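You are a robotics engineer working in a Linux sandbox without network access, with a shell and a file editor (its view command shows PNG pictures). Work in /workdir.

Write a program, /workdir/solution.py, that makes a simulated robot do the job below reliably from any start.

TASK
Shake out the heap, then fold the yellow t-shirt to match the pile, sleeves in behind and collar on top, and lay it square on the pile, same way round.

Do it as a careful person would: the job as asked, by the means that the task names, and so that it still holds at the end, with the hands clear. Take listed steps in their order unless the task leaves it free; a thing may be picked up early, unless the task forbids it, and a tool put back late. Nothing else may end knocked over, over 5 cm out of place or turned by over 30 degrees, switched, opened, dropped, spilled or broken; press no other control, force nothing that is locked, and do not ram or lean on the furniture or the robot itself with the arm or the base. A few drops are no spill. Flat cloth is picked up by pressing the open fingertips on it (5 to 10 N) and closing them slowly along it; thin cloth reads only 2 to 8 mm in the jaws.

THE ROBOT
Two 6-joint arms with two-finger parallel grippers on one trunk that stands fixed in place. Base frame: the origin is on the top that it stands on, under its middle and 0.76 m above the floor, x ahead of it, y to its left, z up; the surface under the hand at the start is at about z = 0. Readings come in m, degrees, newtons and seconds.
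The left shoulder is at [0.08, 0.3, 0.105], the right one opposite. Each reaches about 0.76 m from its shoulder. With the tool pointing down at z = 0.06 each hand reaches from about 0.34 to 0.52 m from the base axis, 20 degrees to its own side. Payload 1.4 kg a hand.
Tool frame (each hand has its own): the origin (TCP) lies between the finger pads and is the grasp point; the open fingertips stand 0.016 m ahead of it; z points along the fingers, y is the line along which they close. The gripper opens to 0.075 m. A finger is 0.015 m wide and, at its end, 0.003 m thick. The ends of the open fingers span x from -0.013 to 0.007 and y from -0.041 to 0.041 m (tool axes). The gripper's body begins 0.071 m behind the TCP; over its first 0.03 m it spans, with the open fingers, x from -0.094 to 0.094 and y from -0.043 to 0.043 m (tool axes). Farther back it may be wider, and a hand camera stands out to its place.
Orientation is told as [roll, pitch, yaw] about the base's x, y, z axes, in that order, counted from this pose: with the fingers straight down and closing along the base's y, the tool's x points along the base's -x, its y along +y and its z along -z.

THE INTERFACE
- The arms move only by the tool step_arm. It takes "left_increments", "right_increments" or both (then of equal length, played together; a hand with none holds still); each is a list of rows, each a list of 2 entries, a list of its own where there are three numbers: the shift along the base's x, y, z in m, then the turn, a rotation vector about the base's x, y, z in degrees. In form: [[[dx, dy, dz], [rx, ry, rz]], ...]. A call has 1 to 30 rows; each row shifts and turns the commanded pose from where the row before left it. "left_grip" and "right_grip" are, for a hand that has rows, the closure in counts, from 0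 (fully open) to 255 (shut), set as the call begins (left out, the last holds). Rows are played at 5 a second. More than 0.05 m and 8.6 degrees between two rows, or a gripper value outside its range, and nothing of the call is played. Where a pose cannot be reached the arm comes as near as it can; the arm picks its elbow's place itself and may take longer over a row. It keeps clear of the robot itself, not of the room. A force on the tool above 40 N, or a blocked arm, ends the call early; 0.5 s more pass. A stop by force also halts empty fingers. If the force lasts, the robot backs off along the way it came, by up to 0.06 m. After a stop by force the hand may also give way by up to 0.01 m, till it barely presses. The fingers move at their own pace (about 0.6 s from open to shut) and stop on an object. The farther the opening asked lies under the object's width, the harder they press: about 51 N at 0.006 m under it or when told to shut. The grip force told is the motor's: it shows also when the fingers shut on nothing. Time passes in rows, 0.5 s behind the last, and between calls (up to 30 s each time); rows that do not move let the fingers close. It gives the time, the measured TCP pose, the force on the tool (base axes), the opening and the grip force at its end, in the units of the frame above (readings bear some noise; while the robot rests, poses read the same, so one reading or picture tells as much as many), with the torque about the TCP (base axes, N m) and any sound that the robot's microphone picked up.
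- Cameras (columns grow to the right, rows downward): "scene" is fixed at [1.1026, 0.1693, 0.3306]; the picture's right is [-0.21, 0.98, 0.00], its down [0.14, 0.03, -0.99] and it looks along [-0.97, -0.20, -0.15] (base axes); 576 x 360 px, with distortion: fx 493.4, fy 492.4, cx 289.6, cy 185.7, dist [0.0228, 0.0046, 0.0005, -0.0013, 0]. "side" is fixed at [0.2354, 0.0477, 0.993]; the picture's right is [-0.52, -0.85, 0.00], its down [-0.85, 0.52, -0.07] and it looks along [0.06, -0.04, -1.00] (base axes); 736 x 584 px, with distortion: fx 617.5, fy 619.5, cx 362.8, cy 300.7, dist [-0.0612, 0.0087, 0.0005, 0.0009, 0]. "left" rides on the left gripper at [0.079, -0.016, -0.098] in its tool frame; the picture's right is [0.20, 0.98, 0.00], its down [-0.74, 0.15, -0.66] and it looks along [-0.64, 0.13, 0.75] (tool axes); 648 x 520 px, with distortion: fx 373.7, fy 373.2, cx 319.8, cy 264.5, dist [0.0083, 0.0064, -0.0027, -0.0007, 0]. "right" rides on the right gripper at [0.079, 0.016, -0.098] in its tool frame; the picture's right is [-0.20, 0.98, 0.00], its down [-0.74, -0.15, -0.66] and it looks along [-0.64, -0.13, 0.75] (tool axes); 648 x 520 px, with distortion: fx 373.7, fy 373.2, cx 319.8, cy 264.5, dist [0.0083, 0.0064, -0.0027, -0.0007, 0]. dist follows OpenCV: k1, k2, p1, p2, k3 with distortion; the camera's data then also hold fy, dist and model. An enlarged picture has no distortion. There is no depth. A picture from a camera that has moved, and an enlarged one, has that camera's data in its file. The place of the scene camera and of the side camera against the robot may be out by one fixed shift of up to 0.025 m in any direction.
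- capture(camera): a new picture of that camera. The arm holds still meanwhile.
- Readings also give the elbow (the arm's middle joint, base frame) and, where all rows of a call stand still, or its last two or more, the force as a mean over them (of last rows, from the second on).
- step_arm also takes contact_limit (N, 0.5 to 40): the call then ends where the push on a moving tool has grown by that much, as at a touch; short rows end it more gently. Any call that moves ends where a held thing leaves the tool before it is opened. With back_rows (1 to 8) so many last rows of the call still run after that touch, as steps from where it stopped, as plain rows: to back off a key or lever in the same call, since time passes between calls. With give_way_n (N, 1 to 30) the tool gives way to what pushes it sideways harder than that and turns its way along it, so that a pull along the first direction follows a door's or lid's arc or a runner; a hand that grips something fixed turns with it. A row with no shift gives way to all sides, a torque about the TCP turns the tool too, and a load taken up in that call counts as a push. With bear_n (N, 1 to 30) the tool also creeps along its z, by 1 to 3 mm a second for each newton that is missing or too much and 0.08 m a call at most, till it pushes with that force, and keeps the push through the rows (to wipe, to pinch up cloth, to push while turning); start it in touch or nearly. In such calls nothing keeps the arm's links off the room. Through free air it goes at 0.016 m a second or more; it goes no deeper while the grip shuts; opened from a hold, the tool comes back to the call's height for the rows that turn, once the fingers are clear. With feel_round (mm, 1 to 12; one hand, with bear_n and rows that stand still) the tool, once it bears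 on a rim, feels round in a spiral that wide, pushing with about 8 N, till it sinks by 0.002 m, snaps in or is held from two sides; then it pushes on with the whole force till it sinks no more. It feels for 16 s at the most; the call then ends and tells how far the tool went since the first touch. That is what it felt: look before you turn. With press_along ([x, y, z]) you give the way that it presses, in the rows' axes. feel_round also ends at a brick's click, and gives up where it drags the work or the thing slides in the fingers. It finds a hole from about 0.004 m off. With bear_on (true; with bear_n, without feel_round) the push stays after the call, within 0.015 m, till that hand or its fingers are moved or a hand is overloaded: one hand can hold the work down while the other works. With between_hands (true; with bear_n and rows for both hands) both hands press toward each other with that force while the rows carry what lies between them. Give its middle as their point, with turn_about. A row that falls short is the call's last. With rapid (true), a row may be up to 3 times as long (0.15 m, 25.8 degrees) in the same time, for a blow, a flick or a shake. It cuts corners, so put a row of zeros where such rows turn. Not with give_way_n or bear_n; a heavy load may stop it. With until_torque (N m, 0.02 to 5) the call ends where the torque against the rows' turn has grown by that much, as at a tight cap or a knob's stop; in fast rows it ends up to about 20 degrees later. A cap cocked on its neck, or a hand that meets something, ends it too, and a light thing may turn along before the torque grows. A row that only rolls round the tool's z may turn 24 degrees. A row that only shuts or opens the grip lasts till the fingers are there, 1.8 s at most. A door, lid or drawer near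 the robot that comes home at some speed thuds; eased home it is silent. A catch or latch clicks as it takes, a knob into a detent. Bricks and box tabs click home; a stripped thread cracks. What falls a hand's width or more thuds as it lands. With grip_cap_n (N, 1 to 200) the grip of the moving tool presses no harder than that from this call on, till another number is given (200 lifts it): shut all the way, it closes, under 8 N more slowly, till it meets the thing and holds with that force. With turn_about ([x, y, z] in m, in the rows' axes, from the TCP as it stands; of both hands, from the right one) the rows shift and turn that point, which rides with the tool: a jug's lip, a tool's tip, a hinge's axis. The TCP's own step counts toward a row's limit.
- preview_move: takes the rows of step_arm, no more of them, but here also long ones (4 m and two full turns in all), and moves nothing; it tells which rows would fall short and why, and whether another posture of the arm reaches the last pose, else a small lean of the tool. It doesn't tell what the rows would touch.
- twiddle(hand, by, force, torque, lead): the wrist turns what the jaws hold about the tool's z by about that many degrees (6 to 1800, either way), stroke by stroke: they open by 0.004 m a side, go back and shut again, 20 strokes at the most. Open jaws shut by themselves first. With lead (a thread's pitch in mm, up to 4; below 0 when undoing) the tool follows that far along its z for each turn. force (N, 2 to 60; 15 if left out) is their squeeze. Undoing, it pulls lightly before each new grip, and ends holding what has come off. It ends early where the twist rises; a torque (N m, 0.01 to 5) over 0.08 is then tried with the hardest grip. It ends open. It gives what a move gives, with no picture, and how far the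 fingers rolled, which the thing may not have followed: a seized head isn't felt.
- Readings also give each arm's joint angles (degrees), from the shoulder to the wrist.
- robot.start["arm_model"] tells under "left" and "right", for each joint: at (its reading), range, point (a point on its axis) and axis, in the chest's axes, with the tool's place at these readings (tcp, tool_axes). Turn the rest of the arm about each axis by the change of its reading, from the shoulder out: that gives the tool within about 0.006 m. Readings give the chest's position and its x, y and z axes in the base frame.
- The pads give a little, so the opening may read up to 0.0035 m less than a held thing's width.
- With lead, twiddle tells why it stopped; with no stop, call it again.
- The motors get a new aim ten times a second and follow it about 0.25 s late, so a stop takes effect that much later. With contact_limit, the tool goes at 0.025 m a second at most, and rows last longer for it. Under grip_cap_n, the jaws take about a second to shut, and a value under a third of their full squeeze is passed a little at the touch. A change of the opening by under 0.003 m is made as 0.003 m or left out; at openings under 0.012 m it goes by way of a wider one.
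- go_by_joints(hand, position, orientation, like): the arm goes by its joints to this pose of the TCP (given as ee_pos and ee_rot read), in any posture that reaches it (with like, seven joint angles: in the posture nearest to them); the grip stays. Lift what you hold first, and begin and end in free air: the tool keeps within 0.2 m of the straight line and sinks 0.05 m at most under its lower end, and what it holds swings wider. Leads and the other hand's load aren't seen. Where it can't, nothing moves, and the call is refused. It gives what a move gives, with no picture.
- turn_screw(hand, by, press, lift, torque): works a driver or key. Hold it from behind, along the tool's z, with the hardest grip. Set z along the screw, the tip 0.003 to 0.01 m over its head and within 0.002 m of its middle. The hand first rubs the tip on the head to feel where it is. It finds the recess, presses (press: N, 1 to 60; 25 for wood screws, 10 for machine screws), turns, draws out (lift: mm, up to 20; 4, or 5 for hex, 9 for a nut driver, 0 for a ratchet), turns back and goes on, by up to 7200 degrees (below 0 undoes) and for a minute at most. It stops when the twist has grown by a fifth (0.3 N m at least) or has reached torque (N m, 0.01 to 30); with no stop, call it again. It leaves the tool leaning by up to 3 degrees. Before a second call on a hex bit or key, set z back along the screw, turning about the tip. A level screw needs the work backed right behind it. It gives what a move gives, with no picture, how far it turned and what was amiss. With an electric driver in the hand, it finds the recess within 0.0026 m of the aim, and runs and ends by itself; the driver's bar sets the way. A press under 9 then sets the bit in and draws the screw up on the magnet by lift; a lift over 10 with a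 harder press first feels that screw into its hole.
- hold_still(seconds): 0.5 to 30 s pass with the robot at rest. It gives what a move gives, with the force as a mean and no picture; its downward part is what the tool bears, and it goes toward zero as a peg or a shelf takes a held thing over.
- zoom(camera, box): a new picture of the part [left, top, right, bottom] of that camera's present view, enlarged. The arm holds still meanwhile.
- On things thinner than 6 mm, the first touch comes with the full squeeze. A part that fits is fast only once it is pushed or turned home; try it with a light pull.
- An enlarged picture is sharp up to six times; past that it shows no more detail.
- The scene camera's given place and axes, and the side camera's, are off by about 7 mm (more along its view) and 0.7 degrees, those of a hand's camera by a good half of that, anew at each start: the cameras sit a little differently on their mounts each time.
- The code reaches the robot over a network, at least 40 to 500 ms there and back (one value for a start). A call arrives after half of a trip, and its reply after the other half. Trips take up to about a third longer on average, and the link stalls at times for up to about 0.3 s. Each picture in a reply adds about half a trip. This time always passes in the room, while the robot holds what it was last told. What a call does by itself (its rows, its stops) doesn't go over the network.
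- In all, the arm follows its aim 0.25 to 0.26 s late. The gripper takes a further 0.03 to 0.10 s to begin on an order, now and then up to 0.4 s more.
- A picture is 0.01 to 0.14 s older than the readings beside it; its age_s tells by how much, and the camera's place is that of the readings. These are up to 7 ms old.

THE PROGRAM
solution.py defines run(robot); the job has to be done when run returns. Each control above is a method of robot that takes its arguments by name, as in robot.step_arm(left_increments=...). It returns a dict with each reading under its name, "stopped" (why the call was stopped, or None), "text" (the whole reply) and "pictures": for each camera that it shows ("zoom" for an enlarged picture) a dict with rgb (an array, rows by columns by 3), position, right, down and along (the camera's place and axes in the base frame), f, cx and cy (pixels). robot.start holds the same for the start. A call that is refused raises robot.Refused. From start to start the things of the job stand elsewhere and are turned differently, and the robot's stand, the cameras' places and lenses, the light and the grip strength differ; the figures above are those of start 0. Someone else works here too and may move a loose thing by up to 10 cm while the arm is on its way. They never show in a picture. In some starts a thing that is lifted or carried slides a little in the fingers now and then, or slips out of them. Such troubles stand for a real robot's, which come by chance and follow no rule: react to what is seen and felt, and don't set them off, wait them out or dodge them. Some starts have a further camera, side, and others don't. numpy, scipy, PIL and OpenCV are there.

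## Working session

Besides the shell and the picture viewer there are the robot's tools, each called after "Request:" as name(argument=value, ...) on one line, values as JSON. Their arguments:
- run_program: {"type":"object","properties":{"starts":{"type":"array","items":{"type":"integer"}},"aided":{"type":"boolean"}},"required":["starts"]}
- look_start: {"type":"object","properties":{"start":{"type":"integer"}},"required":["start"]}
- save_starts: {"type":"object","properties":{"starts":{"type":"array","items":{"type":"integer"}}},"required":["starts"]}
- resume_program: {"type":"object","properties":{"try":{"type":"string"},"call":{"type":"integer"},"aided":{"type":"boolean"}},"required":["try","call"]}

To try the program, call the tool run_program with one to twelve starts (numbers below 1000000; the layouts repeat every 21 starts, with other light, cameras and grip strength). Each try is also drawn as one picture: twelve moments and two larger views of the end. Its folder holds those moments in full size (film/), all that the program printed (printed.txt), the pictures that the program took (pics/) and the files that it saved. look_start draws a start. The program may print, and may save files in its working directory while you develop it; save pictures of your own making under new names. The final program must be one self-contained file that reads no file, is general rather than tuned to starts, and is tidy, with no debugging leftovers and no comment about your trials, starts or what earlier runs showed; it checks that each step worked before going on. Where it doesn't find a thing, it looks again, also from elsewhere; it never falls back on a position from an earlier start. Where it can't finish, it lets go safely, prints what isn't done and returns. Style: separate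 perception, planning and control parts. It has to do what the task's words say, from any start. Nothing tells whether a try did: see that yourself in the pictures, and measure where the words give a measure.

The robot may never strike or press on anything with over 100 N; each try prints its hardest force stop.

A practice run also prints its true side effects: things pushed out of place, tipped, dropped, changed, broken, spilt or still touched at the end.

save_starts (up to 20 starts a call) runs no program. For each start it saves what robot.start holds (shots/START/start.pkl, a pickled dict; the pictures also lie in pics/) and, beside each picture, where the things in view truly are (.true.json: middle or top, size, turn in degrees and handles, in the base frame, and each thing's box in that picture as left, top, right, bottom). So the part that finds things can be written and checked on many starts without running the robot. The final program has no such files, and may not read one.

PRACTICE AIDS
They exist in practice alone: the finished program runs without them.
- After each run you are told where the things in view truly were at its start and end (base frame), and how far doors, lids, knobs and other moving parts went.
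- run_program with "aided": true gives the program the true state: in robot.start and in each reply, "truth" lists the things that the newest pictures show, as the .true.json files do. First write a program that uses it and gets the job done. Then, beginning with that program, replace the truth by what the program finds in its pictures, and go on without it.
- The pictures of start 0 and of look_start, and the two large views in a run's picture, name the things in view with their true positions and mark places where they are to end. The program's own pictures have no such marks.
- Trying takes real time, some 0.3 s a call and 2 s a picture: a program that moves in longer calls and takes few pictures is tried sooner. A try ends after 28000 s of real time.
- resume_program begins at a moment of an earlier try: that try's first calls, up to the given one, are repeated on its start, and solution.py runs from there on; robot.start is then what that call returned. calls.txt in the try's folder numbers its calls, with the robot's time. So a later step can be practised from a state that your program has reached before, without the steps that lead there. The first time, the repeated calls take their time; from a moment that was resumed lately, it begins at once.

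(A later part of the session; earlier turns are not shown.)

```bash
cd /workdir/dev; cat src/a_geometry.py src/d_control.py; cat t23.py
```

```text
"""Shake out a heaped t-shirt, fold it like those on the pile and lay it on the pile.

The parts, in order: geometry, the arms' model, perception, planning, control and the job.
Lengths are in metres and angles in degrees, in the base frame unless told otherwise.
"""
import itertools
import math
from collections import namedtuple

import cv2
import numpy as np
from scipy import ndimage, optimize
from scipy.spatial.transform import Rotation


# ======================================================================================
# Geometry
# ======================================================================================

def vec(*values):
    return np.array(values, float)


def unit(angle):
    return vec(math.cos(math.radians(angle)), math.sin(math.radians(angle)))


def angle_of(v):
    return math.degrees(math.atan2(v[1], v[0]))


def wrap(angle):
    return (angle + 180.0) % 360.0 - 180.0


def at(xy, z):
    return vec(xy[0], xy[1], z)


def norm(v):
    return np.linalg.norm(v, axis=-1)


def about(axis, angle):
    """Rotation matrices about x, y or z (0, 1, 2), one for each angle."""
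    a = np.radians(np.asarray(angle, float))
    i, j = (axis + 1) % 3, (axis + 2) % 3
    m = np.zeros(a.shape + (3, 3))
    m[..., axis, axis] = 1
    m[..., i, i] = m[..., j, j] = np.cos(a)
    m[..., j, i] = np.sin(a)
    m[..., i, j] = -np.sin(a)
    return m


def resample(points, step):
    """Evenly spaced points along a polyline."""
    points = np.asarray(points, float)
    run_length = np.r_[0, np.cumsum(norm(np.diff(points, axis=0)))]
    s = np.linspace(0, run_length[-1], max(2, int(run_length[-1] / step) + 1))
    return np.stack([np.interp(s, run_length, c) for c in points.T], -1)


class Frame:
    """A place and a direction on the table: u runs along the direction, t to its left."""

    def __init__(self, origin, angle):
        self.origin, self.angle = np.asarray(origin, float), float(angle)
        self.axes = np.stack([unit(angle), unit(angle + 90)])

    def world(self, ut):
        return self.origin + np.asarray(ut, float) @ self.axes

    def local(self, xy):
        return (np.asarray(xy, float) - self.origin) @ self.axes.T

    def ahead(self, u):
        return Frame(self.world((u, 0)), self.angle)


# ======================================================================================
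# The arms' model
# ======================================================================================

HANDS = ("left", "right")
SIDE, OTHER_HAND = {"left": 1, "right": -1}, {"left": "right", "right": "left"}
BASE = {hand: vec(0.06, 0.3 * SIDE[hand]) for hand in HANDS}
POST = vec(-0.04, 0)
DOWN = np.diag([-1.0, 1.0, -1.0])
TIP = vec(-0.003, 0, 0.016)                 # the fingertips, from the TCP (tool axes)
CAMERA, CAMERA_SLANT = vec(0.082, 0, -0.114), 40     # from the fingertips; its lean toward them
WRIST_TO_TIP = vec(0.041, 0, 0.1823)
SHOULDER, UPPER_ARM, FOREARM, WRIST_LINK, ELBOW_BEND = (0.02, 0.105), 0.264, 0.2522, 0.074, 13.75
FULL_REACH = 0.71
JOINT_LIMITS = np.array([[-140, 140], [-80, 118], [24, 170], [-88, 88], [-88, 88], [-118, 118]])
LOOK_JOINTS = {"left": vec(34, -16, 92, 82, -53, -112), "right": vec(-34, -16, 92, 82, 53, 112)}

# Balls (x, y, z, radius) that stand for the upper arm, the forearm, the wrist and the gripper.
ARM_BALLS = (
    [(-0.15, 0, 0, 0.036), (-0.1, 0, 0, 0.036), (-0.05, 0, 0, 0.036), (0, 0.038, 0, 0.038), (0, -0.038, 0, 0.038)],
    [(-0.2, 0.035, 0.04, 0.03), (-0.2, -0.035, 0.04, 0.03), (-0.155, 0, 0.04, 0.034), (-0.11, 0, 0.038, 0.036),
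     (-0.06, 0, 0.012, 0.032), (-0.005, 0.035, 0, 0.022), (-0.005, -0.035, 0, 0.022)],
    [(-0.025, 0, 0.076, 0.026), (0.015, 0, 0.09, 0.019), (0, 0, 0.035, 0.024)],
    [(-0.041, 0, -0.158, 0.025), (-0.041, 0, -0.117, 0.025), (-0.1, 0, -0.104, 0.015), (-0.01, 0.042, -0.092, 0.013),
     (-0.01, -0.042, -0.092, 0.013), (-0.045, 0.022, -0.048, 0.01), (-0.045, -0.022, -0.048, 0.01),
     (0, 0.02, -0.01, 0.012), (0, -0.02, -0.01, 0.012), (0.04, 0, -0.11, 0.012), (0.086, 0, -0.117, 0.02)])
BALL_RADII = np.array([ball[3] for part in ARM_BALLS for ball in part])

Pose = namedtuple("Pose", "tip rot")


def attitude(heading, tilt=0.0, roll=0.0):
    """The tool's axes. The fingers close across the heading; tilt leans them along it."""
    return about(2, heading) @ about(1, -np.asarray(tilt)) @ about(0, roll) @ DOWN


def bearing(hand, point):
    return angle_of(point[:2] - BASE[hand])


def joints_for(hand, tip, rot):
    """Joint angles for one pose or an array of them, and how far they are from their limits."""
    wrist = tip - rot @ WRIST_TO_TIP
    dx, dy = wrist[..., 0] - BASE[hand][0], wrist[..., 1] - BASE[hand][1]
    swing, radius = np.degrees(np.arctan2(dy, dx)), np.hypot(dx, dy)
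    local = about(2, -swing) @ rot
    yaw = np.degrees(np.arcsin(np.clip(local[..., 1, 2], -1, 1)))
    pitch = np.arctan2(-local[..., 2, 2], local[..., 0, 2])
    rest = about(2, -yaw) @ about(1, -np.degrees(pitch)) @ local
    roll = np.degrees(np.arctan2(rest[..., 2, 1], rest[..., 1, 1]))
    out = radius - WRIST_LINK * np.cos(pitch) - SHOULDER[0]
    up = wrist[..., 2] + WRIST_LINK * np.sin(pitch) - SHOULDER[1]
    cosine = (out ** 2 + up ** 2 - UPPER_ARM ** 2 - FOREARM ** 2) / (2 * UPPER_ARM * FOREARM)
    bend = np.arccos(np.clip(cosine, -1, 1))
    shoulder = np.degrees(np.arctan2(out, up)
                          - np.arctan2(FOREARM * np.sin(bend), UPPER_ARM + FOREARM * np.cos(bend)))
    elbow = np.degrees(bend) + ELBOW_BEND
    q = np.stack([swing, shoulder, elbow, np.degrees(pitch) + 90 - shoulder - elbow, yaw, roll], -1)
    margin = np.minimum(q - JOINT_LIMITS[:, 0], JOINT_LIMITS[:, 1] - q).min(-1)
    margin = np.where(cosine > 1, -15 - 50 * (cosine - 1), margin)
    return q, np.minimum(margin, 1000 * (radius - 0.07))


def links(hand, q):
    """The places and axes of the elbow's, the forearm's and the wrist's far ends, and the tool's pose."""
    swing, shoulder, elbow, flex, yaw, roll = np.moveaxis(q, -1, 0)
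    place = at(BASE[hand], 0) + about(2, swing) @ vec(SHOULDER[0], 0, SHOULDER[1])
    frames = []
    for length, pitch in ((UPPER_ARM, shoulder - 90), (FOREARM, shoulder + elbow - ELBOW_BEND - 90),
                          (WRIST_LINK, shoulder + elbow + flex - 90)):
        axes = about(2, swing) @ about(1, pitch)
        place = place + length * axes[..., 0]
        frames.append(Pose(place, axes))
    rot = axes @ about(2, yaw) @ about(0, roll) @ about(1, 90)
    return frames + [Pose(place + rot @ WRIST_TO_TIP, rot)]


def balls(hand, tip, rot):
    """The middles of the balls that stand for an arm, in the order of BALL_RADII."""
    frames = links(hand, joints_for(hand, tip, rot)[0])[:3] + [Pose(tip, rot)]
    return np.concatenate([place[..., None, :] + np.array(part)[:, :3] @ np.swapaxes(axes, -1, -2)
                           for (place, axes), part in zip(frames, ARM_BALLS)], -2)


def clearance(left, right):
    """The gap between the two arms, from their balls."""
    gaps = norm(left[..., :, None, :] - right[..., None, :, :]) - BALL_RADII[:, None] - BALL_RADII
    return gaps.min((-1, -2))


def from_foot(hand, point):
    return np.hypot(norm(point[..., :2] - BASE[hand]), np.maximum(point[..., 2] - 0.09, 0))


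def strain(hand, tip, rot, floor=0.0):
    """Zero for a pose that is well in reach, with the gripper's body clear of the arms' feet,
    of the post between the arms and of what lies under it; else how far the pose is from that."""
    camera = tip + rot @ CAMERA
    body = tip + rot @ vec(-0.02, 0, -0.12)
    lowest = tip[..., 2] - 0.087 * rot[..., 2, 2] - 0.094 * np.abs(rot[..., 2, 0]) - 0.043 * np.abs(rot[..., 2, 1])
    intrusion = np.maximum.reduce([0.125 - from_foot(hand, camera), 0.16 - from_foot(hand, body),
                                   0.1 - from_foot(OTHER_HAND[hand], camera), 0.13 - from_foot(OTHER_HAND[hand], body),
                                   0.085 - norm(camera[..., :2] - POST),
                                   0.13 - norm(body[..., :2] - POST),
                                   floor + 0.004 - lowest])
    return np.maximum(4 - joints_for(hand, tip, rot)[1], 0) + 300 * np.maximum(intrusion, 0)


def leant(hand, tip, rot):
    """The pose, with the tool leant toward or away from the arm's foot by as little as it needs."""
    if joints_for(hand, tip, rot)[1] >= 4:
        return Pose(tip, rot)
    b = bearing(hand, tip)
    leans = np.arange(-40, 141.0)
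    rots = about(2, b) @ about(1, -leans) @ about(2, -b) @ rot
    return Pose(tip, rots[(np.minimum(joints_for(hand, tip, rots)[1], 4) - 0.01 * np.abs(leans)).argmax()])


def highest(hand, place, wished):
    """The wished height, or as much of it as the arm reaches over that place."""
    out = norm(place - BASE[hand]) - SHOULDER[0]
    return min(wished, SHOULDER[1] + math.sqrt(max(FULL_REACH ** 2 - (out + 0.02) ** 2, 0.0)))


def finger_bodies(pose, opening):
    """Points whose convex hulls hold the two fingers and the front of the gripper."""
    sections = ((0.0185, (-0.013, 0.009), 0.005), (-0.05, (-0.022, 0.019), 0.021), (-0.07, (-0.025, 0.021), 0.024))
    parts = [[(x, side * (opening / 2 + y), z) for z, xs, wide in sections for x in xs for y in (-0.002, wide)]
             for side in (1, -1)]
    parts.append([(x, y, z) for x in (-0.02, 0.024) for y in (-0.047, 0.047) for z in (-0.069, -0.085)])
    return [pose.tip + (np.array(part) - TIP) @ pose.rot.T for part in parts]


def arm_bodies(hand, pose):
    """Points whose convex hulls hold an arm's links, its gripper and its camera."""
    elbow, flex, wrist, _ = (link.tip for link in links(hand, joints_for(hand, *pose)[0]))
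    shoulder = at(BASE[hand], SHOULDER[1])
    palm, camera = (pose.tip + pose.rot @ p for p in (vec(0, 0, -0.1), CAMERA))
    ball = np.array([d for d in np.ndindex(3, 3, 3) if d != (1, 1, 1)]) - 1.0
    ball /= norm(ball)[:, None]
    rods = ((shoulder, elbow, 0.06), (elbow, flex, 0.06), (flex, wrist, 0.06), (wrist, palm, 0.065),
            (palm, camera, 0.03))
    return [np.vstack([start + radius * ball, end + radius * ball]) for start, end, radius in rods]


# ======================================================================================
# Control
# ======================================================================================

STILL = [[0, 0, 0], [0, 0, 0]]
LIGHT, FIRM, PINCH_DEPTH, EMPTY = 6, 8, 0.008, 0.0008
STROKE = (0.03, 0, -0.07)


class Unfinished(Exception):
    """The job cannot be carried on."""


class Arms:
    """Moves the two arms and keeps their latest readings."""

    def __init__(self, robot):
        self.robot, self.reading = robot, robot.start

    def pose(self, hand):
        rot = Rotation.from_euler("xyz", self.reading[hand + "_ee_rot"], degrees=True).as_matrix() @ DOWN
        return Pose(np.array(self.reading[hand + "_ee_pos"]) + rot @ TIP, rot)

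    def time(self):
        return self.reading["time_s"]

    def opening(self, hand):
        return self.reading[hand + "_grip_width"]

    def holding(self, hands, thick=0):
        return all(self.opening(hand) > max(thick, EMPTY) for hand in hands)

    def step(self, rows, opening=None, **options):
        """Plays rows for one hand or both; False if something stopped them."""
        if opening is not None:
            options.update({hand + "_grip": round(255 * (1 - opening / 0.075)) for hand in rows})
        for first in range(0, len(next(iter(rows.values()))), 30):
            self.reading = self.robot.step_arm(**{hand + "_increments": rows[hand][first:first + 30]
                                                  for hand in rows}, **options)
            if self.reading["stopped"]:
                return False
        return True

    def play(self, paths, opening=None, rapid=False, pause=0):
        """Goes through poses, one row for each unless the step to it is too long for that."""
        longest, widest = (0.11, 22) if rapid else (0.049, 8.4)
        rows = {hand: [STILL] * pause for hand in paths}
        here = {hand: self.pose(hand) for hand in paths}
        for poses in zip(*paths.values()):
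            steps = {}
            for hand, pose in zip(paths, poses):
                steps[hand] = (pose.tip - pose.rot @ TIP - here[hand].tip + here[hand].rot @ TIP,
                               Rotation.from_matrix(pose.rot @ here[hand].rot.T).as_rotvec(degrees=True))
                here[hand] = pose
            count = max(1, *(math.ceil(max(norm(d) / longest, norm(w) / widest)) for d, w in steps.values()))
            for hand, (d, w) in steps.items():
                rows[hand] += [[(d / count).tolist(), (w / count).tolist()]] * count
        return self.step(rows, opening, **({"rapid": True} if rapid else {}))

    def travel(self, goals, opening=None):
        """Goes briskly through free air to each hand's poses in turn, with the joints turning evenly."""
        paths = {hand: [] for hand in goals}
        here = {hand: self.pose(hand) for hand in goals}
        for poses in zip(*goals.values()):
            ends = {hand: (joints_for(hand, *here[hand])[0], joints_for(hand, *pose)[0])
                    for hand, pose in zip(goals, poses)}
            count = max(math.ceil(max(np.abs(b - a).max() / 15, norm(pose.tip - here[hand].tip) / 0.07))
                        for (hand, (a, b)), pose in zip(ends.items(), poses))
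            for (hand, (a, b)), pose in zip(ends.items(), poses):
                lowest = min(here[hand].tip[2], pose.tip[2], 0.13)
                for q in np.linspace(a, b, count + 1)[1:-1]:
                    tip, rot = links(hand, q)[-1]
                    paths[hand].append(leant(hand, at(tip, max(tip[2], lowest)), rot))
                paths[hand].append(pose)
                here[hand] = pose
        return self.play(paths, opening, rapid=True)

    def park(self):
        """Raises both hands, shut, to where their cameras look down on the table."""
        goals = {hand: [links(hand, LOOK_JOINTS[hand])[-1]] for hand in HANDS}
        for _ in range(2):
            away = {hand: poses for hand, poses in goals.items()
                    if norm(self.pose(hand).tip - poses[0].tip) > 0.03 or self.opening(hand) > 0.005}
            if away:
                self.travel(away, 0.0)

    def arrived(self, poses, within):
        return all(norm(self.pose(hand).tip - pose.tip) < within for hand, pose in poses.items())

    def hover(self, paths, opening):
        """Brings the open fingers over the paths' grips; False if they do not get there."""
        goals = {hand: [leant(hand, *pose_of(w)) for w in path[:GRIP]] for hand, path in paths.items()}
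        over = {hand: poses[-1] for hand, poses in goals.items()}
        for hand in set(HANDS) - set(paths):
            goals[hand] = [standing_by(hand, paths[OTHER_HAND[hand]])] * GRIP
        self.travel(goals, opening)
        if not self.arrived(over, 0.03):
            self.play({hand: [pose] for hand, pose in over.items()})
        return self.arrived(over, 0.03)

    def pinch(self, grips, force):
        """Presses the fingertips on the cloth and closes them along it."""
        near = {hand: pose_of(raised(grip, 0.014)) for hand, grip in grips.items()}
        for _ in range(2):
            self.play({hand: [pose] for hand, pose in near.items()})
            if all(norm((self.pose(hand).tip - pose.tip)[:2]) < 0.005 for hand, pose in near.items()):
                break
        for _ in range(6):
            before = {hand: self.pose(hand).tip[2] for hand in grips}
            self.step({hand: [STILL] * 4 for hand in grips}, bear_n=force, press_along=[0, 0, -1])
            if all(before[hand] - self.pose(hand).tip[2] < 0.005 for hand in grips):
                break
        self.step({hand: [[[0, 0, -PINCH_DEPTH], [0, 0, 0]]] + [STILL] * 3 for hand in grips}, 0.0)

    def carry(self, paths):
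        """Carries the cloth through waypoints for as long as either hand has it; False if a hand
        loses it or does not arrive."""
        paths = {hand: [leant(hand, *pose_of(w)) for w in path] for hand, path in paths.items()}
        for _ in range(3):
            self.play(paths)
            if self.arrived({hand: path[-1] for hand, path in paths.items()}, 0.02):
                return self.holding(paths)
            if not any(self.holding([hand]) for hand in paths):
                break
            gaps = sum(norm([pose.tip for pose in path] - self.pose(hand).tip) for hand, path in paths.items())
            paths = {hand: path[gaps.argmin():] for hand, path in paths.items()}
        return False

    def shake(self, hands):
        stroke = vec(*STROKE)
        rows = [[stroke.tolist(), [0, 0, 0]], STILL, [(-stroke).tolist(), [0, 0, 0]], STILL] * 2
        return self.step({hand: rows for hand in hands}, rapid=True) and self.holding(hands)

    def release(self, ways, bite):
        """Opens the fingers a little and draws them out of the cloth. Each hand's waypoints tell the
        way, as from the first of them."""
        paths = {}
        for hand, out in ways.items():
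            start = self.pose(hand)
            paths[hand] = [start] * 3 + [leant(hand, start.tip + w[:3] - out[0, :3], attitude(*w[3:])) for w in out[1:]]
        self.play(paths, max(0.026, 0.7 * bite))
        for _ in range(2):
            if not self.arrived({hand: path[-1] for hand, path in paths.items()}, 0.04):
                self.play({hand: path[3:] for hand, path in paths.items()})


class Eyes:
    """Takes the pictures and keeps what they have taught about the room and the fixed camera."""

    def __init__(self, robot, arms):
        self.robot, self.arms = robot, arms
        self.fixed = ["side"] if "side" in robot.start["pictures"] else []
        self.shift = np.zeros(2)
        self.shirt_place = vec(0.3, 0)
        self.room = Room()

    def view(self, camera):
        picture = self.robot.capture(camera=camera)["pictures"][camera]
        bodies = []
        for hand in HANDS:
            bodies += finger_bodies(self.arms.pose(hand), self.arms.opening(hand))
            if hand != camera:
                bodies += arm_bodies(hand, self.arms.pose(hand))
        return View(camera, picture, bodies, self.shift if camera == "side" else (0, 0))

    def look(self, z=CLOTH_Z, survey=False):
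        """The table as it is now, with the hands out of the way, for cloth at this height."""
        self.arms.park()
        views = [self.view(camera) for camera in self.fixed]
        scene = Scene(views, self.shirt_place, z)
        if survey or not scene.whole():
            views = views + [self.view(hand) for hand in HANDS]
            if not survey:
                align(views, self.shirt_place, z)
            wider = Scene(views, self.shirt_place, z)
            if z < PILE_TOP:
                self.room.learn(wider)
            scene = scene if scene.whole() else wider
        if scene.shirt is None:
            raise Unfinished("the yellow t-shirt is not to be seen")
        if z > PILE_TOP and not self.room.ground(scene.centre):
            return self.look(z - PILE_TOP)
        if z < PILE_TOP:
            self.room.learn(scene)
        self.shirt_place = scene.centre
        return scene

    def glance(self, z):
        """What the fixed camera shows past the arms as they stand."""
        return Scene([self.view(camera) for camera in self.fixed], self.shirt_place, z)

    def peer(self, target, distance):
        """The table round a point, as a hand's camera sees it from above and from so far."""
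        poses = {hand: viewpoint(hand, target, distance) for hand in HANDS}
        hand = min(HANDS, key=lambda hand: poses[hand][1])
        self.arms.travel({hand: [poses[hand][0]]}, 0.075)
        views = [self.view(hand)]
        self.arms.step({hand: [STILL] * 3}, 0.0)
        views.append(self.view(hand))
        self.arms.park()
        return Scene(views, self.shirt_place)

    def pile_sightings(self, scene):
        """Ever more laborious looks at the pile: from the fixed camera, also with the arms swung out of
        its way, and then from a hand's camera, first from afar and then from close by."""
        views = scene.views[:len(self.fixed)]
        pile = find_pile(Scene(views, self.shirt_place))
        yield pile
        if pile is not None:
            hand = min(HANDS, key=lambda hand: norm(pile.frame.origin - BASE[hand]))
            self.arms.travel({hand: [links(hand, LOOK_JOINTS[hand] * (-0.4, 1, 1, 1, 1, 1))[-1]]})
            yield find_pile(Scene(views + self.glance(CLOTH_Z).views, self.shirt_place))
            self.arms.park()
        for place in [self.room.pile_place()] + [Frame((0.1, 0), angle).world((0.45, 0)) for angle in (40, -40, 0)]:
            pile = None if place is None else find_pile(self.peer(at(place, PILE_TOP), 0.43))
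            if pile is not None:
                yield find_pile(self.peer(at(pile.frame.world(FOLDED_MIDDLE), PILE_TOP), 0.24))
                yield pile

    def find_pile(self, scene):
        """The frame of the pile's top shirt."""
        for pile in self.pile_sightings(scene):
            if pile is not None and pile.sure and pile.seen > 0.6 and pile.misfit < 0.005:
                self.room.learn_pile(pile.frame)
                return pile.frame
        raise Unfinished("the pile is not to be seen")

    def offsets(self, scene, places):
        """Where each hovering hand's camera finds the cloth, from where the scene has it, or None if
        the cloth there does not look as it did. What a wrong height may feign is left out."""
        offsets, misfits = {}, []
        for hand, place in places.items():
            view = self.view(hand)
            offset, misfit = offset_seen(scene, view, place, np.interp(norm(place - BASE[hand]), (0.4, 0.6), (0.002, 0.009)))
            sight = (place - view.position[:2]) / view.position[2]
            feigned = np.clip(offset @ sight / (1 + sight @ sight), -0.012, 0.012) * sight
            offsets[hand] = offset - feigned if misfit < 0.0085 else np.zeros(2)
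            misfits.append(misfit if norm(offset) < 0.048 else 1)
        if min(misfits) > 0.007 or max(misfits) > 0.0095:
            return None
        if scene.views[0].name == "side" and scene.z == CLOTH_Z:
            self.shift = self.shift + 0.4 * np.clip(np.mean(list(offsets.values()), 0), -0.02, 0.02)
        return offsets
"""feasibility of halve/wrap for saved starts, and what the side camera sees of the pile (parked / at the landing)"""
import sys,os,time
from plib2 import *
from layouts import layout
np.set_printoptions(linewidth=200,suppress=True)
_s=m.suited; got=[]
def s2(legs,step,room,slack=8):
    r=_s(legs,step,room,slack); got.append(r); return r
m.suited=s2
def why():
    if not got: print('      no options'); return
    paths,eff=min(got[:2],key=lambda g:g[1]); tr=np.sqrt(m.trouble(paths,np.array(list(paths.values())),room)); print('      effort',round(eff,1),len(tr))
    bad=np.flatnonzero(tr>3)
    for i in bad[::max(1,len(bad)//3)][:4]:
        ps={h:m.pose_of(p[i]) for h,p in paths.items()}
        print('     ',i,round(tr[i],1),[(h[0],np.round(p.tip,2).tolist(),np.round(m.joints_for(h,*p)[0]).astype(int).tolist(),round(float(m.strain(h,*p)),1)) for h,p in ps.items()],'gap',round(m.clearance(*(m.balls(h,*p) for h,p in ps.items())).min(),3))
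for kv in sys.argv[2:]:
    if '=' in kv: setattr(m,kv.split('=')[0],eval(kv.split('=')[1]))
ims=[]
for n in eval('list(['+sys.argv[1]+'])'):
    tp,T=layout(n%21); b=T.get('folded blue t-shirt') or dict(centre=[0.75,0.02],yaw=169); pile=m.Frame(b['centre'][:2],b['yaw']-90).ahead(-0.1115)
    tp=layout(0)[0]+0.02 if tp is None else tp
    room=m.Room(); room.labels[:]=m.OTHER; cv2.fillPoly(room.labels,[np.round(m.cell_of(tp)[:,::-1]).astype(np.int32)],m.TABLE); room.learn_pile(pile)
    handled=[(h,u,m.SIDE[h]*t) for h in m.HANDS for u,t in((0.012,0.13),(0.224,0.1),(0.4,0.085))]
    lay=m.roomiest(room,m.HEM_FIRST,m.Frame((m.LAY_X,0),0),handled); F=m.Frame(lay.world((0.425,0)),lay.angle+180)
    if 'near' in sys.argv: F=m.roomiest(room,m.COLLAR_FIRST,m.Frame((m.LAY_X,0),0),handled)
    laid=m.Laid(F,0.43,0.15,1,0); goal=m.halving_place(room,laid); o=f'{n} pile {m._r(pile.ahead(0.1115))} goal {m._r(goal.ahead(0.12))}'
    if 'w' not in sys.argv: got.clear(); r=m.plan_halve(room,laid,goal); o+=f' halve {bool(r)} {[round(g[1],1) for g in got]}'
    got.clear(); side=m.near_side(pile); mv=m.plan_wrap(room,m.Halved(goal,0.225,0,0,0),pile); o+=f' wrap {bool(mv)} {[round(g[1],1) for g in got]}'
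    if mv:
        G=m.flank(pile,side,m.FLANK_END); d=-np.mean([G.local(p[:,:2])[:,0] for p in mv.paths.values()],0); z=mv.paths['left'][:,2]; k=np.flatnonzero(z>z.max()-0.001)[-1]; o+=' dmax %.3f'%d[k:].max()
        for k in [k for k in sorted(map(int,os.listdir('../shots'))) if k%21==n]:
            pic=load(k)['pictures']['side']; res=[]
            for poses in ({h:m.links(h,m.LOOK_JOINTS[h])[-1] for h in m.HANDS},{h:m.pose_of(p[m.RELEASE]) for h,p in mv.paths.items()}):
                v=m.View('side',pic); v.labels[:]=m.TABLE
                for h,p in poses.items():
                    for body in m.finger_bodies(p,0.005)+m.arm_bodies(h,p): v._hide(body)
                lab=v.laid(v.labels,0.055); seen=m.sample((lab!=m.UNSEEN).astype(np.float32),pile.world(m.FOLDED_OUTLINE))>0.5; far=m.FOLDED_OUTLINE[:,1]*side<-0.07
                res.append((round(seen.mean(),2),round(seen[far].mean(),2)))
            o+=f' | {k}: {res[0][0]} {res[1]}'
            g=(np.arange(130)+0.5)/130*0.32-0.16; Tt,U=np.meshgrid(g,g); c=m.cell_of(pile.world(np.dstack([U+0.1115,Tt]))).astype(np.float32)
            im=np.dstack([cv2.remap((lab!=0).astype(np.uint8)*200,c[...,1],c[...,0],cv2.INTER_NEAREST)]*3).copy(); cv2.polylines(im,[np.round((m.FOLDED_OUTLINE[:,::-1]-(0,0.1115)+0.16)/0.32*130).astype(np.int32)],True,(0,0,255),1); cv2.putText(im,f'{k} s{side}',(2,12),0,0.4,(255,0,0),1); ims.append(im)
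    print(o.replace(', ',','))
    if os.environ.get('WHY'): why()
save('m.png',sheet(ims,12))
if os.environ.get('Q'):
    for i in range(len(mv.paths['left'])):
        print(i,*[(h[0],np.round(p[i,:3],2).tolist(),np.round(m.joints_for(h,*m.pose_of(p[i]))[0]).astype(int).tolist()) for h,p in mv.paths.items()])
```

```bash
cd /workdir/dev; sed -n 1,330p src/b_perception.py
```

```text
# ======================================================================================
# Perception
# ======================================================================================

CELL = 0.002                                # the maps' grid; rows run along x, columns along y
MAP_ORIGIN, MAP_SHAPE = vec(-0.1, -0.7), (540, 700)
CLOTH_Z, HALVED_Z, FOLDED_Z = 0.004, 0.009, 0.022    # how high the cloth's edges lie, fold by fold

# Half the shirt's outline: u from the collar's tips toward the hem, t from the middle.
TOP_EDGE = [(0.015, 0), (0.012, 0.035), (0.0, 0.054), (0.010, 0.064), (0.037, 0.137)]
SLEEVE = [(0.037, 0.137), (0.066, 0.195), (0.102, 0.252), (0.188, 0.207), (0.185, 0.168)]
BODY = [(0.185, 0.168), (0.45, 0.153), (0.45, 0)]
SHIRT_LENGTH, HEM_HALF = BODY[1]
FOLDED = TOP_EDGE[:4] + [(0.022, 0.093), (0.213, 0.083), (0.222, 0.074), (0.223, 0)]
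FOLDED_LENGTH, FOLDED_WIDTH, PILE_TOP = 0.223, 0.186, 0.042
FOLDED_MIDDLE = vec(FOLDED_LENGTH / 2, 0)

COLLAR_SHOWS, FRONT_SHOWS, HEM_SHOWS = 2.65, 0.052, 1.4
PILE_BERTH = 0.035

UNSEEN, OTHER, TABLE, SHIRT, PILE_BLUE, PILE_GREEN = range(6)


def mirrored(half):
    """Both halves of an outline that begins or ends on the middle line."""
    half = np.array(half, float)
    return np.vstack([half[::-1] * (1, -1), half])


SHIRT_OUTLINE = resample(mirrored(TOP_EDGE + SLEEVE[1:] + BODY[1:]), 0.006)
FOLDED_OUTLINE = resample(mirrored(FOLDED), 0.006)


def cell_of(xy):
    return (np.asarray(xy) - MAP_ORIGIN) / CELL


def place_of(cells):
    return np.asarray(cells) * CELL + MAP_ORIGIN


MAP_PLACES = place_of(np.moveaxis(np.indices(MAP_SHAPE), 0, -1)).astype(np.float32)


def sample(grid, xy):
    """A map's values at these places."""
    cells = np.moveaxis(cell_of(xy), -1, 0)
    return ndimage.map_coordinates(grid, cells, order=1, mode="nearest", output=np.float32)


def disc(radius):
    return cv2.getStructuringElement(cv2.MORPH_ELLIPSE, (2 * radius + 1,) * 2)


def grown(mask, radius):
    return cv2.dilate(mask.astype(np.uint8), disc(radius)) > 0


def opened(mask, radius):
    return cv2.morphologyEx(mask.astype(np.uint8), cv2.MORPH_OPEN, disc(radius)) > 0


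def closed(mask, radius):
    return cv2.morphologyEx(mask.astype(np.uint8), cv2.MORPH_CLOSE, disc(radius)) > 0


def depth_in(mask):
    """The distance from a mask's border in cells: positive inside, negative outside."""
    inside = cv2.distanceTransform(mask.astype(np.uint8), cv2.DIST_L2, 5)
    outside = cv2.distanceTransform((~mask).astype(np.uint8), cv2.DIST_L2, 5)
    return np.clip(np.where(mask, inside - 0.5, 0.5 - outside), -1e3, 1e3)


def border_of(mask):
    """The outer border of a mask's largest patch, as (row, column), in order."""
    contours = cv2.findContours(mask.astype(np.uint8), cv2.RETR_EXTERNAL, cv2.CHAIN_APPROX_NONE)[0]
    return max(contours, key=cv2.contourArea)[:, 0, ::-1].astype(float)


def classify(rgb):
    """What each pixel shows, by its colour against the grey of the table."""
    log = np.log(cv2.GaussianBlur(rgb, (0, 0), 0.7).astype(np.float32) + 6)
    red, yellow, light = log[..., 0] - log[..., 1], log[..., 1] - log[..., 2], log[..., 1]
    grey = (np.abs(red) < 0.15) & (yellow > -0.22) & (yellow < 0.12) & (light > math.log(95))
    if grey.mean() > 0.03:
        red, yellow = red - np.median(red[grey]), yellow - np.median(yellow[grey])
    labels = np.full(light.shape, OTHER, np.uint8)
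    labels[(np.abs(red) < 0.09) & (red + yellow < 0.13) & (yellow > -0.14)] = TABLE
    labels[(red < -0.2) & (yellow < -0.1)] = PILE_BLUE
    labels[(red < -0.17) & (yellow > 0.05)] = PILE_GREEN
    labels[(yellow > 0.58) & (red > 0.02) & (red < 0.5) & (yellow > 1.9 * red)] = SHIRT
    return labels


class View:
    """One picture, with the geometry that lays it on the table."""

    def __init__(self, name, picture, bodies=(), shift=(0, 0)):
        self.name, self.rgb = name, picture["rgb"]
        self.position = np.asarray(picture["position"], float)
        self.axes = np.array([picture[k] for k in ("right", "down", "along")], float)
        self.focal = vec(picture["f"], picture.get("fy") or picture["f"])
        self.centre = vec(picture["cx"], picture["cy"])
        dist = picture.get("dist")
        self.dist = np.zeros(5) if dist is None else np.asarray(dist, float)
        self.labels = classify(self.rgb)
        for body in bodies:
            self._hide(body)
        self.position = self.position + at(shift, 0)

    def _hide(self, body):
        """Marks what a part of the robot may cover as unseen, unless it is plainly cloth."""
        body = body[(body - self.position) @ self.axes[2] > 0.02]
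        if len(body) > 2:
            cover = np.zeros(self.labels.shape, np.uint8)
            cv2.fillConvexPoly(cover, cv2.convexHull(self.pixels(body).astype(np.int32)), 1)
            self.labels[(cover > 0) & (self.labels < SHIRT)] = UNSEEN

    def camera(self, change=None):
        """The camera's place and axes after a small turn (degrees) and shift."""
        if change is None:
            return self.position, self.axes
        turn = Rotation.from_rotvec(change[:3], degrees=True).as_matrix()
        return self.position + change[3:], self.axes @ turn.T

    def pixels(self, points, change=None):
        position, axes = self.camera(change)
        d = (points - position) @ axes.T
        depth = np.maximum(d[..., 2], 1e-3)
        x, y = np.clip(d[..., 0] / depth, -3, 3), np.clip(d[..., 1] / depth, -3, 3)
        k1, k2, p1, p2, _ = self.dist
        r2 = x * x + y * y
        scale = 1 + k1 * r2 + k2 * r2 * r2
        return np.stack([x * scale + 2 * p1 * x * y + p2 * (r2 + 2 * x * x),
                         y * scale + 2 * p2 * x * y + p1 * (r2 + 2 * y * y)], -1) * self.focal + self.centre

    def rays(self, pixels):
        matrix = np.array([[self.focal[0], 0, self.centre[0]], [0, self.focal[1], self.centre[1]], [0, 0, 1]])
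        flat = cv2.undistortPoints(np.asarray(pixels, float).reshape(-1, 1, 2), matrix, self.dist)[:, 0]
        return np.c_[flat, np.ones(len(flat))]

    def ground(self, rays, z, change=None):
        position, axes = self.camera(change)
        d = rays @ axes
        return position + d * ((z - position[2]) / np.minimum(d[:, 2], -0.05))[:, None]

    def laid(self, image, z, smooth=False):
        """An image of this picture's size, laid on the map at this height."""
        step = 10
        coarse = place_of(np.moveaxis(np.indices(np.array(MAP_SHAPE) // step), 0, -1) * step + (step - 1) / 2)
        uv = self.pixels(np.dstack([coarse, np.full(coarse.shape[:2], z)])).astype(np.float32)
        uv = cv2.resize(uv, MAP_SHAPE[::-1], interpolation=cv2.INTER_LINEAR)
        return cv2.remap(image, uv[..., 0], uv[..., 1], cv2.INTER_LINEAR if smooth else cv2.INTER_NEAREST)

    def steepness(self):
        """For each cell of the map, the sine of the angle under which the camera sees it."""
        return self.position[2] / np.hypot(norm(MAP_PLACES - self.position[:2]), self.position[2])


def patch_near(mask, place, least_area):
    """The patch of a mask that lies nearest to a place, or None."""
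    count, index, stats, centres = cv2.connectedComponentsWithStats(opened(mask, 1).astype(np.uint8))
    large = [k for k in range(1, count) if stats[k, cv2.CC_STAT_AREA] * CELL ** 2 >= least_area]
    if not large:
        return None
    return index == min(large, key=lambda k: norm(place_of(centres[k, ::-1]) - place))


def shirt_in(labels, place):
    """The shirt's silhouette on a map of labels: the yellow patch near the place, holes filled."""
    patch = patch_near(closed(labels == SHIRT, 2), place, 0.006)
    if patch is None or norm(MAP_PLACES[patch].mean(0) - place) > 0.42:
        return None
    return ndimage.binary_fill_holes(patch)


def align(views, place, z):
    """Corrects the hand cameras' poses so that all views agree on the shirt's outline."""
    marks = []
    for view in views:
        labels = view.laid(view.labels, z)
        shirt = shirt_in(labels, place)
        if shirt is None:
            continue
        known = ~grown(labels == UNSEEN, 3)
        border = border_of(shirt).astype(int)
        border = border[known[tuple(border.T)]][::4]
        if len(border) > 15:
            rays = view.rays(view.pixels(np.c_[place_of(border), np.full(len(border), z)]))
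            marks.append((view, rays, depth_in(shirt) * CELL, known.astype(np.float32)))
    loose = [view for view, *_ in marks if view.name in HANDS]
    if len(marks) < 2:
        return
    spread = vec(2.5, 2.5, 2.5, 0.006, 0.006, 0.006)

    def misfit(x, scale):
        change = {view: x[6 * k:6 * k + 6] * spread for k, view in enumerate(loose)}
        terms = [x]
        for view, rays, _, _ in marks:
            points = view.ground(rays, z, change.get(view))
            for other, _, depth, known in marks:
                if other is not view:
                    position, axes = other.camera(change.get(other))
                    seen_at = other.ground((points - position) @ axes.T, z)[:, :2]
                    gap = (sample(depth, seen_at) - CELL / 2) / scale
                    terms.append(np.arctan(gap) * sample(known, seen_at))
        return np.concatenate(terms)

    x = np.zeros(6 * len(loose))
    for scale in (0.02, 0.005):
        x = optimize.least_squares(misfit, x + 1e-3, args=(scale,), max_nfev=10,
                                   jac=lambda x, scale: slopes(misfit, x, scale)).x
    for k, view in enumerate(loose):
        view.position, view.axes = view.camera(x[6 * k:6 * k + 6] * spread)


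def slopes(function, x, *args):
    here = function(x, *args)
    return np.stack([(function(x + 0.02 * e, *args) - here) / 0.02 for e in np.eye(len(x))], -1)


class Scene:
    """The views of one moment, merged into a map of the table."""

    def __init__(self, views, place, z=CLOTH_Z):
        self.views, self.z = views, z
        self.labels, self.light = self.merged(z)
        self.shirt = shirt_in(self.labels, place)
        if self.shirt is not None:
            self.depth = depth_in(self.shirt) * CELL
            self.points = MAP_PLACES[self.shirt].astype(float)
            self.centre, self.area = self.points.mean(0), len(self.points) * CELL ** 2
            self.border = place_of(border_of(self.shirt))
            self.seen = sample(grown(self.labels == UNSEEN, 3), self.border) < 0.5

    def merged(self, z):
        """Labels and brightness at this height, each cell from the view that sees it best."""
        labels, light = np.zeros(MAP_SHAPE, np.uint8), np.zeros(MAP_SHAPE, np.float32)
        best = np.zeros(MAP_SHAPE)
        for view in self.views:
            own = view.laid(view.labels, z)
            merit = np.where(own == UNSEEN, 0, view.steepness() + (view.name == "side"))
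            better = merit > best
            labels[better], best[better] = own[better], merit[better]
            light[better] = view.laid(view.rgb.mean(2).astype(np.float32), z, smooth=True)[better]
        return labels, light

    def whole(self):
        return self.shirt is not None and self.seen.mean() > 0.985


def smooth_border(scene):
    """The silhouette's border in even steps of one cell."""
    border = ndimage.gaussian_filter1d(scene.border, 1.0, axis=0, mode="wrap")
    return resample(np.vstack([border, border[:1]]), CELL)[:-1]


Corner = namedtuple("Corner", "merit place inward edges")


def corners_of(scene, reach=0.028):
    """The silhouette's sharp corners, best first: (merit, place, inward direction, its two edges)."""
    border, n = smooth_border(scene), int(reach / CELL)
    back, ahead = np.roll(border, n, 0) - border, np.roll(border, -n, 0) - border
    cosine = (back * ahead).sum(1) / (norm(back) * norm(ahead) + 1e-9)
    crooked = np.zeros(len(border))
    for sign, chord in ((1, back), (-1, ahead)):
        for k in range(3, n - 1, 2):
            d = np.roll(border, sign * k, 0) - border
            off = np.abs(d[:, 0] * chord[:, 1] - d[:, 1] * chord[:, 0]) / (norm(chord) + 1e-9)
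            crooked = np.maximum(crooked, off)
    convex = sample(scene.depth, border + (back + ahead) / 3) > 0
    seen = sample(grown(scene.labels == UNSEEN, 4), border) < 0.5
    merit = np.minimum(cosine, 0.05) - 90 * crooked + 6 * norm(border - scene.centre)
    peaks = (cosine == ndimage.maximum_filter1d(cosine, n, mode="wrap")) & (cosine > -0.7) & convex & seen
    found = []
    for i in np.flatnonzero(peaks):
        edges = back[i] / norm(back[i]), ahead[i] / norm(ahead[i])
        found.append(Corner(merit[i], border[i], angle_of(edges[0] + edges[1]), [angle_of(e) for e in edges]))
    return sorted(found, key=lambda corner: -corner.merit)


Collar = namedtuple("Collar", "frame merit front")


def inward_along(scene, border):
    """For each place of the silhouette's border, the direction into the cloth."""
    onward = np.roll(border, -2, 0) - np.roll(border, 2, 0)
    inward = onward[:, ::-1] * (1, -1) / (norm(onward)[:, None] + 1e-9)
    return inward * np.sign(np.mean(sample(scene.depth, border + 0.006 * inward)))


def find_collar(scene):
    """The stretch of the silhouette's border that is most like the collar: a hollow arc between
    two tips, with a seam behind it."""
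    border, shade = smooth_border(scene), shade_of(scene.light, scene.shirt)
    inward = inward_along(scene, border)
    middle = (np.roll(border, 6, 0) + np.roll(border, -6, 0)) / 2
    pointed = np.clip(((middle - border) * inward).sum(1) / 0.005, 0, 1)
    seams = np.array([sample(shade, border + d * inward) for d in np.arange(0.009, 0.0165, 0.0015)])
    best = (-math.inf, None)
    for length in range(44, 64, 2):
        index = (np.arange(len(border))[:, None] + np.arange(length + 1)) % len(border)
        arcs = border[index] - border[index[:, :1]]
        width = norm(arcs[:, -1])[:, None] + 1e-9
        along = arcs[:, -1] / width
        across = along[:, ::-1] * (1, -1)
        across *= np.sign((across * inward[index[:, length // 2]]).sum(1))[:, None]
        bow = 1 - (2 * np.einsum("npi,ni->np", arcs, along) / width - 1) ** 2
        offset = np.einsum("npi,ni->np", arcs, across)
        hollow = (offset * bow).sum(1) / ((bow * bow).sum(1) + 1e-9)
        rough = (offset - hollow[:, None] * bow).std(1)
        seam = np.percentile(seams[:, index[:, 7:-7]], 35, axis=2).max(0)
        merit = (np.clip(seam / 0.03, -1, 1.3) + np.minimum(hollow / 0.01, 1) - np.maximum(hollow - 0.022, 0) / 0.01
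                 + 0.6 * (pointed[index[:, 0]] + pointed[index[:, -1]]) - rough / 0.003)
        i = merit.argmax()
        if merit[i] > best[0]:
            best = (merit[i], Frame(border[index[i, [0, -1]]].mean(0), angle_of(across[i])))
    merit, frame = best
    return Collar(frame, merit, neckline_strength(shade, frame))


# A straight stretch of the border. merit: how like the hem it is; ends: left and right, looking into the cloth.
Edge = namedtuple("Edge", "merit ends")


def find_edges(scene, collar):
    """The border's straight stretches of about the hem's length, the one most like the hem first."""
```

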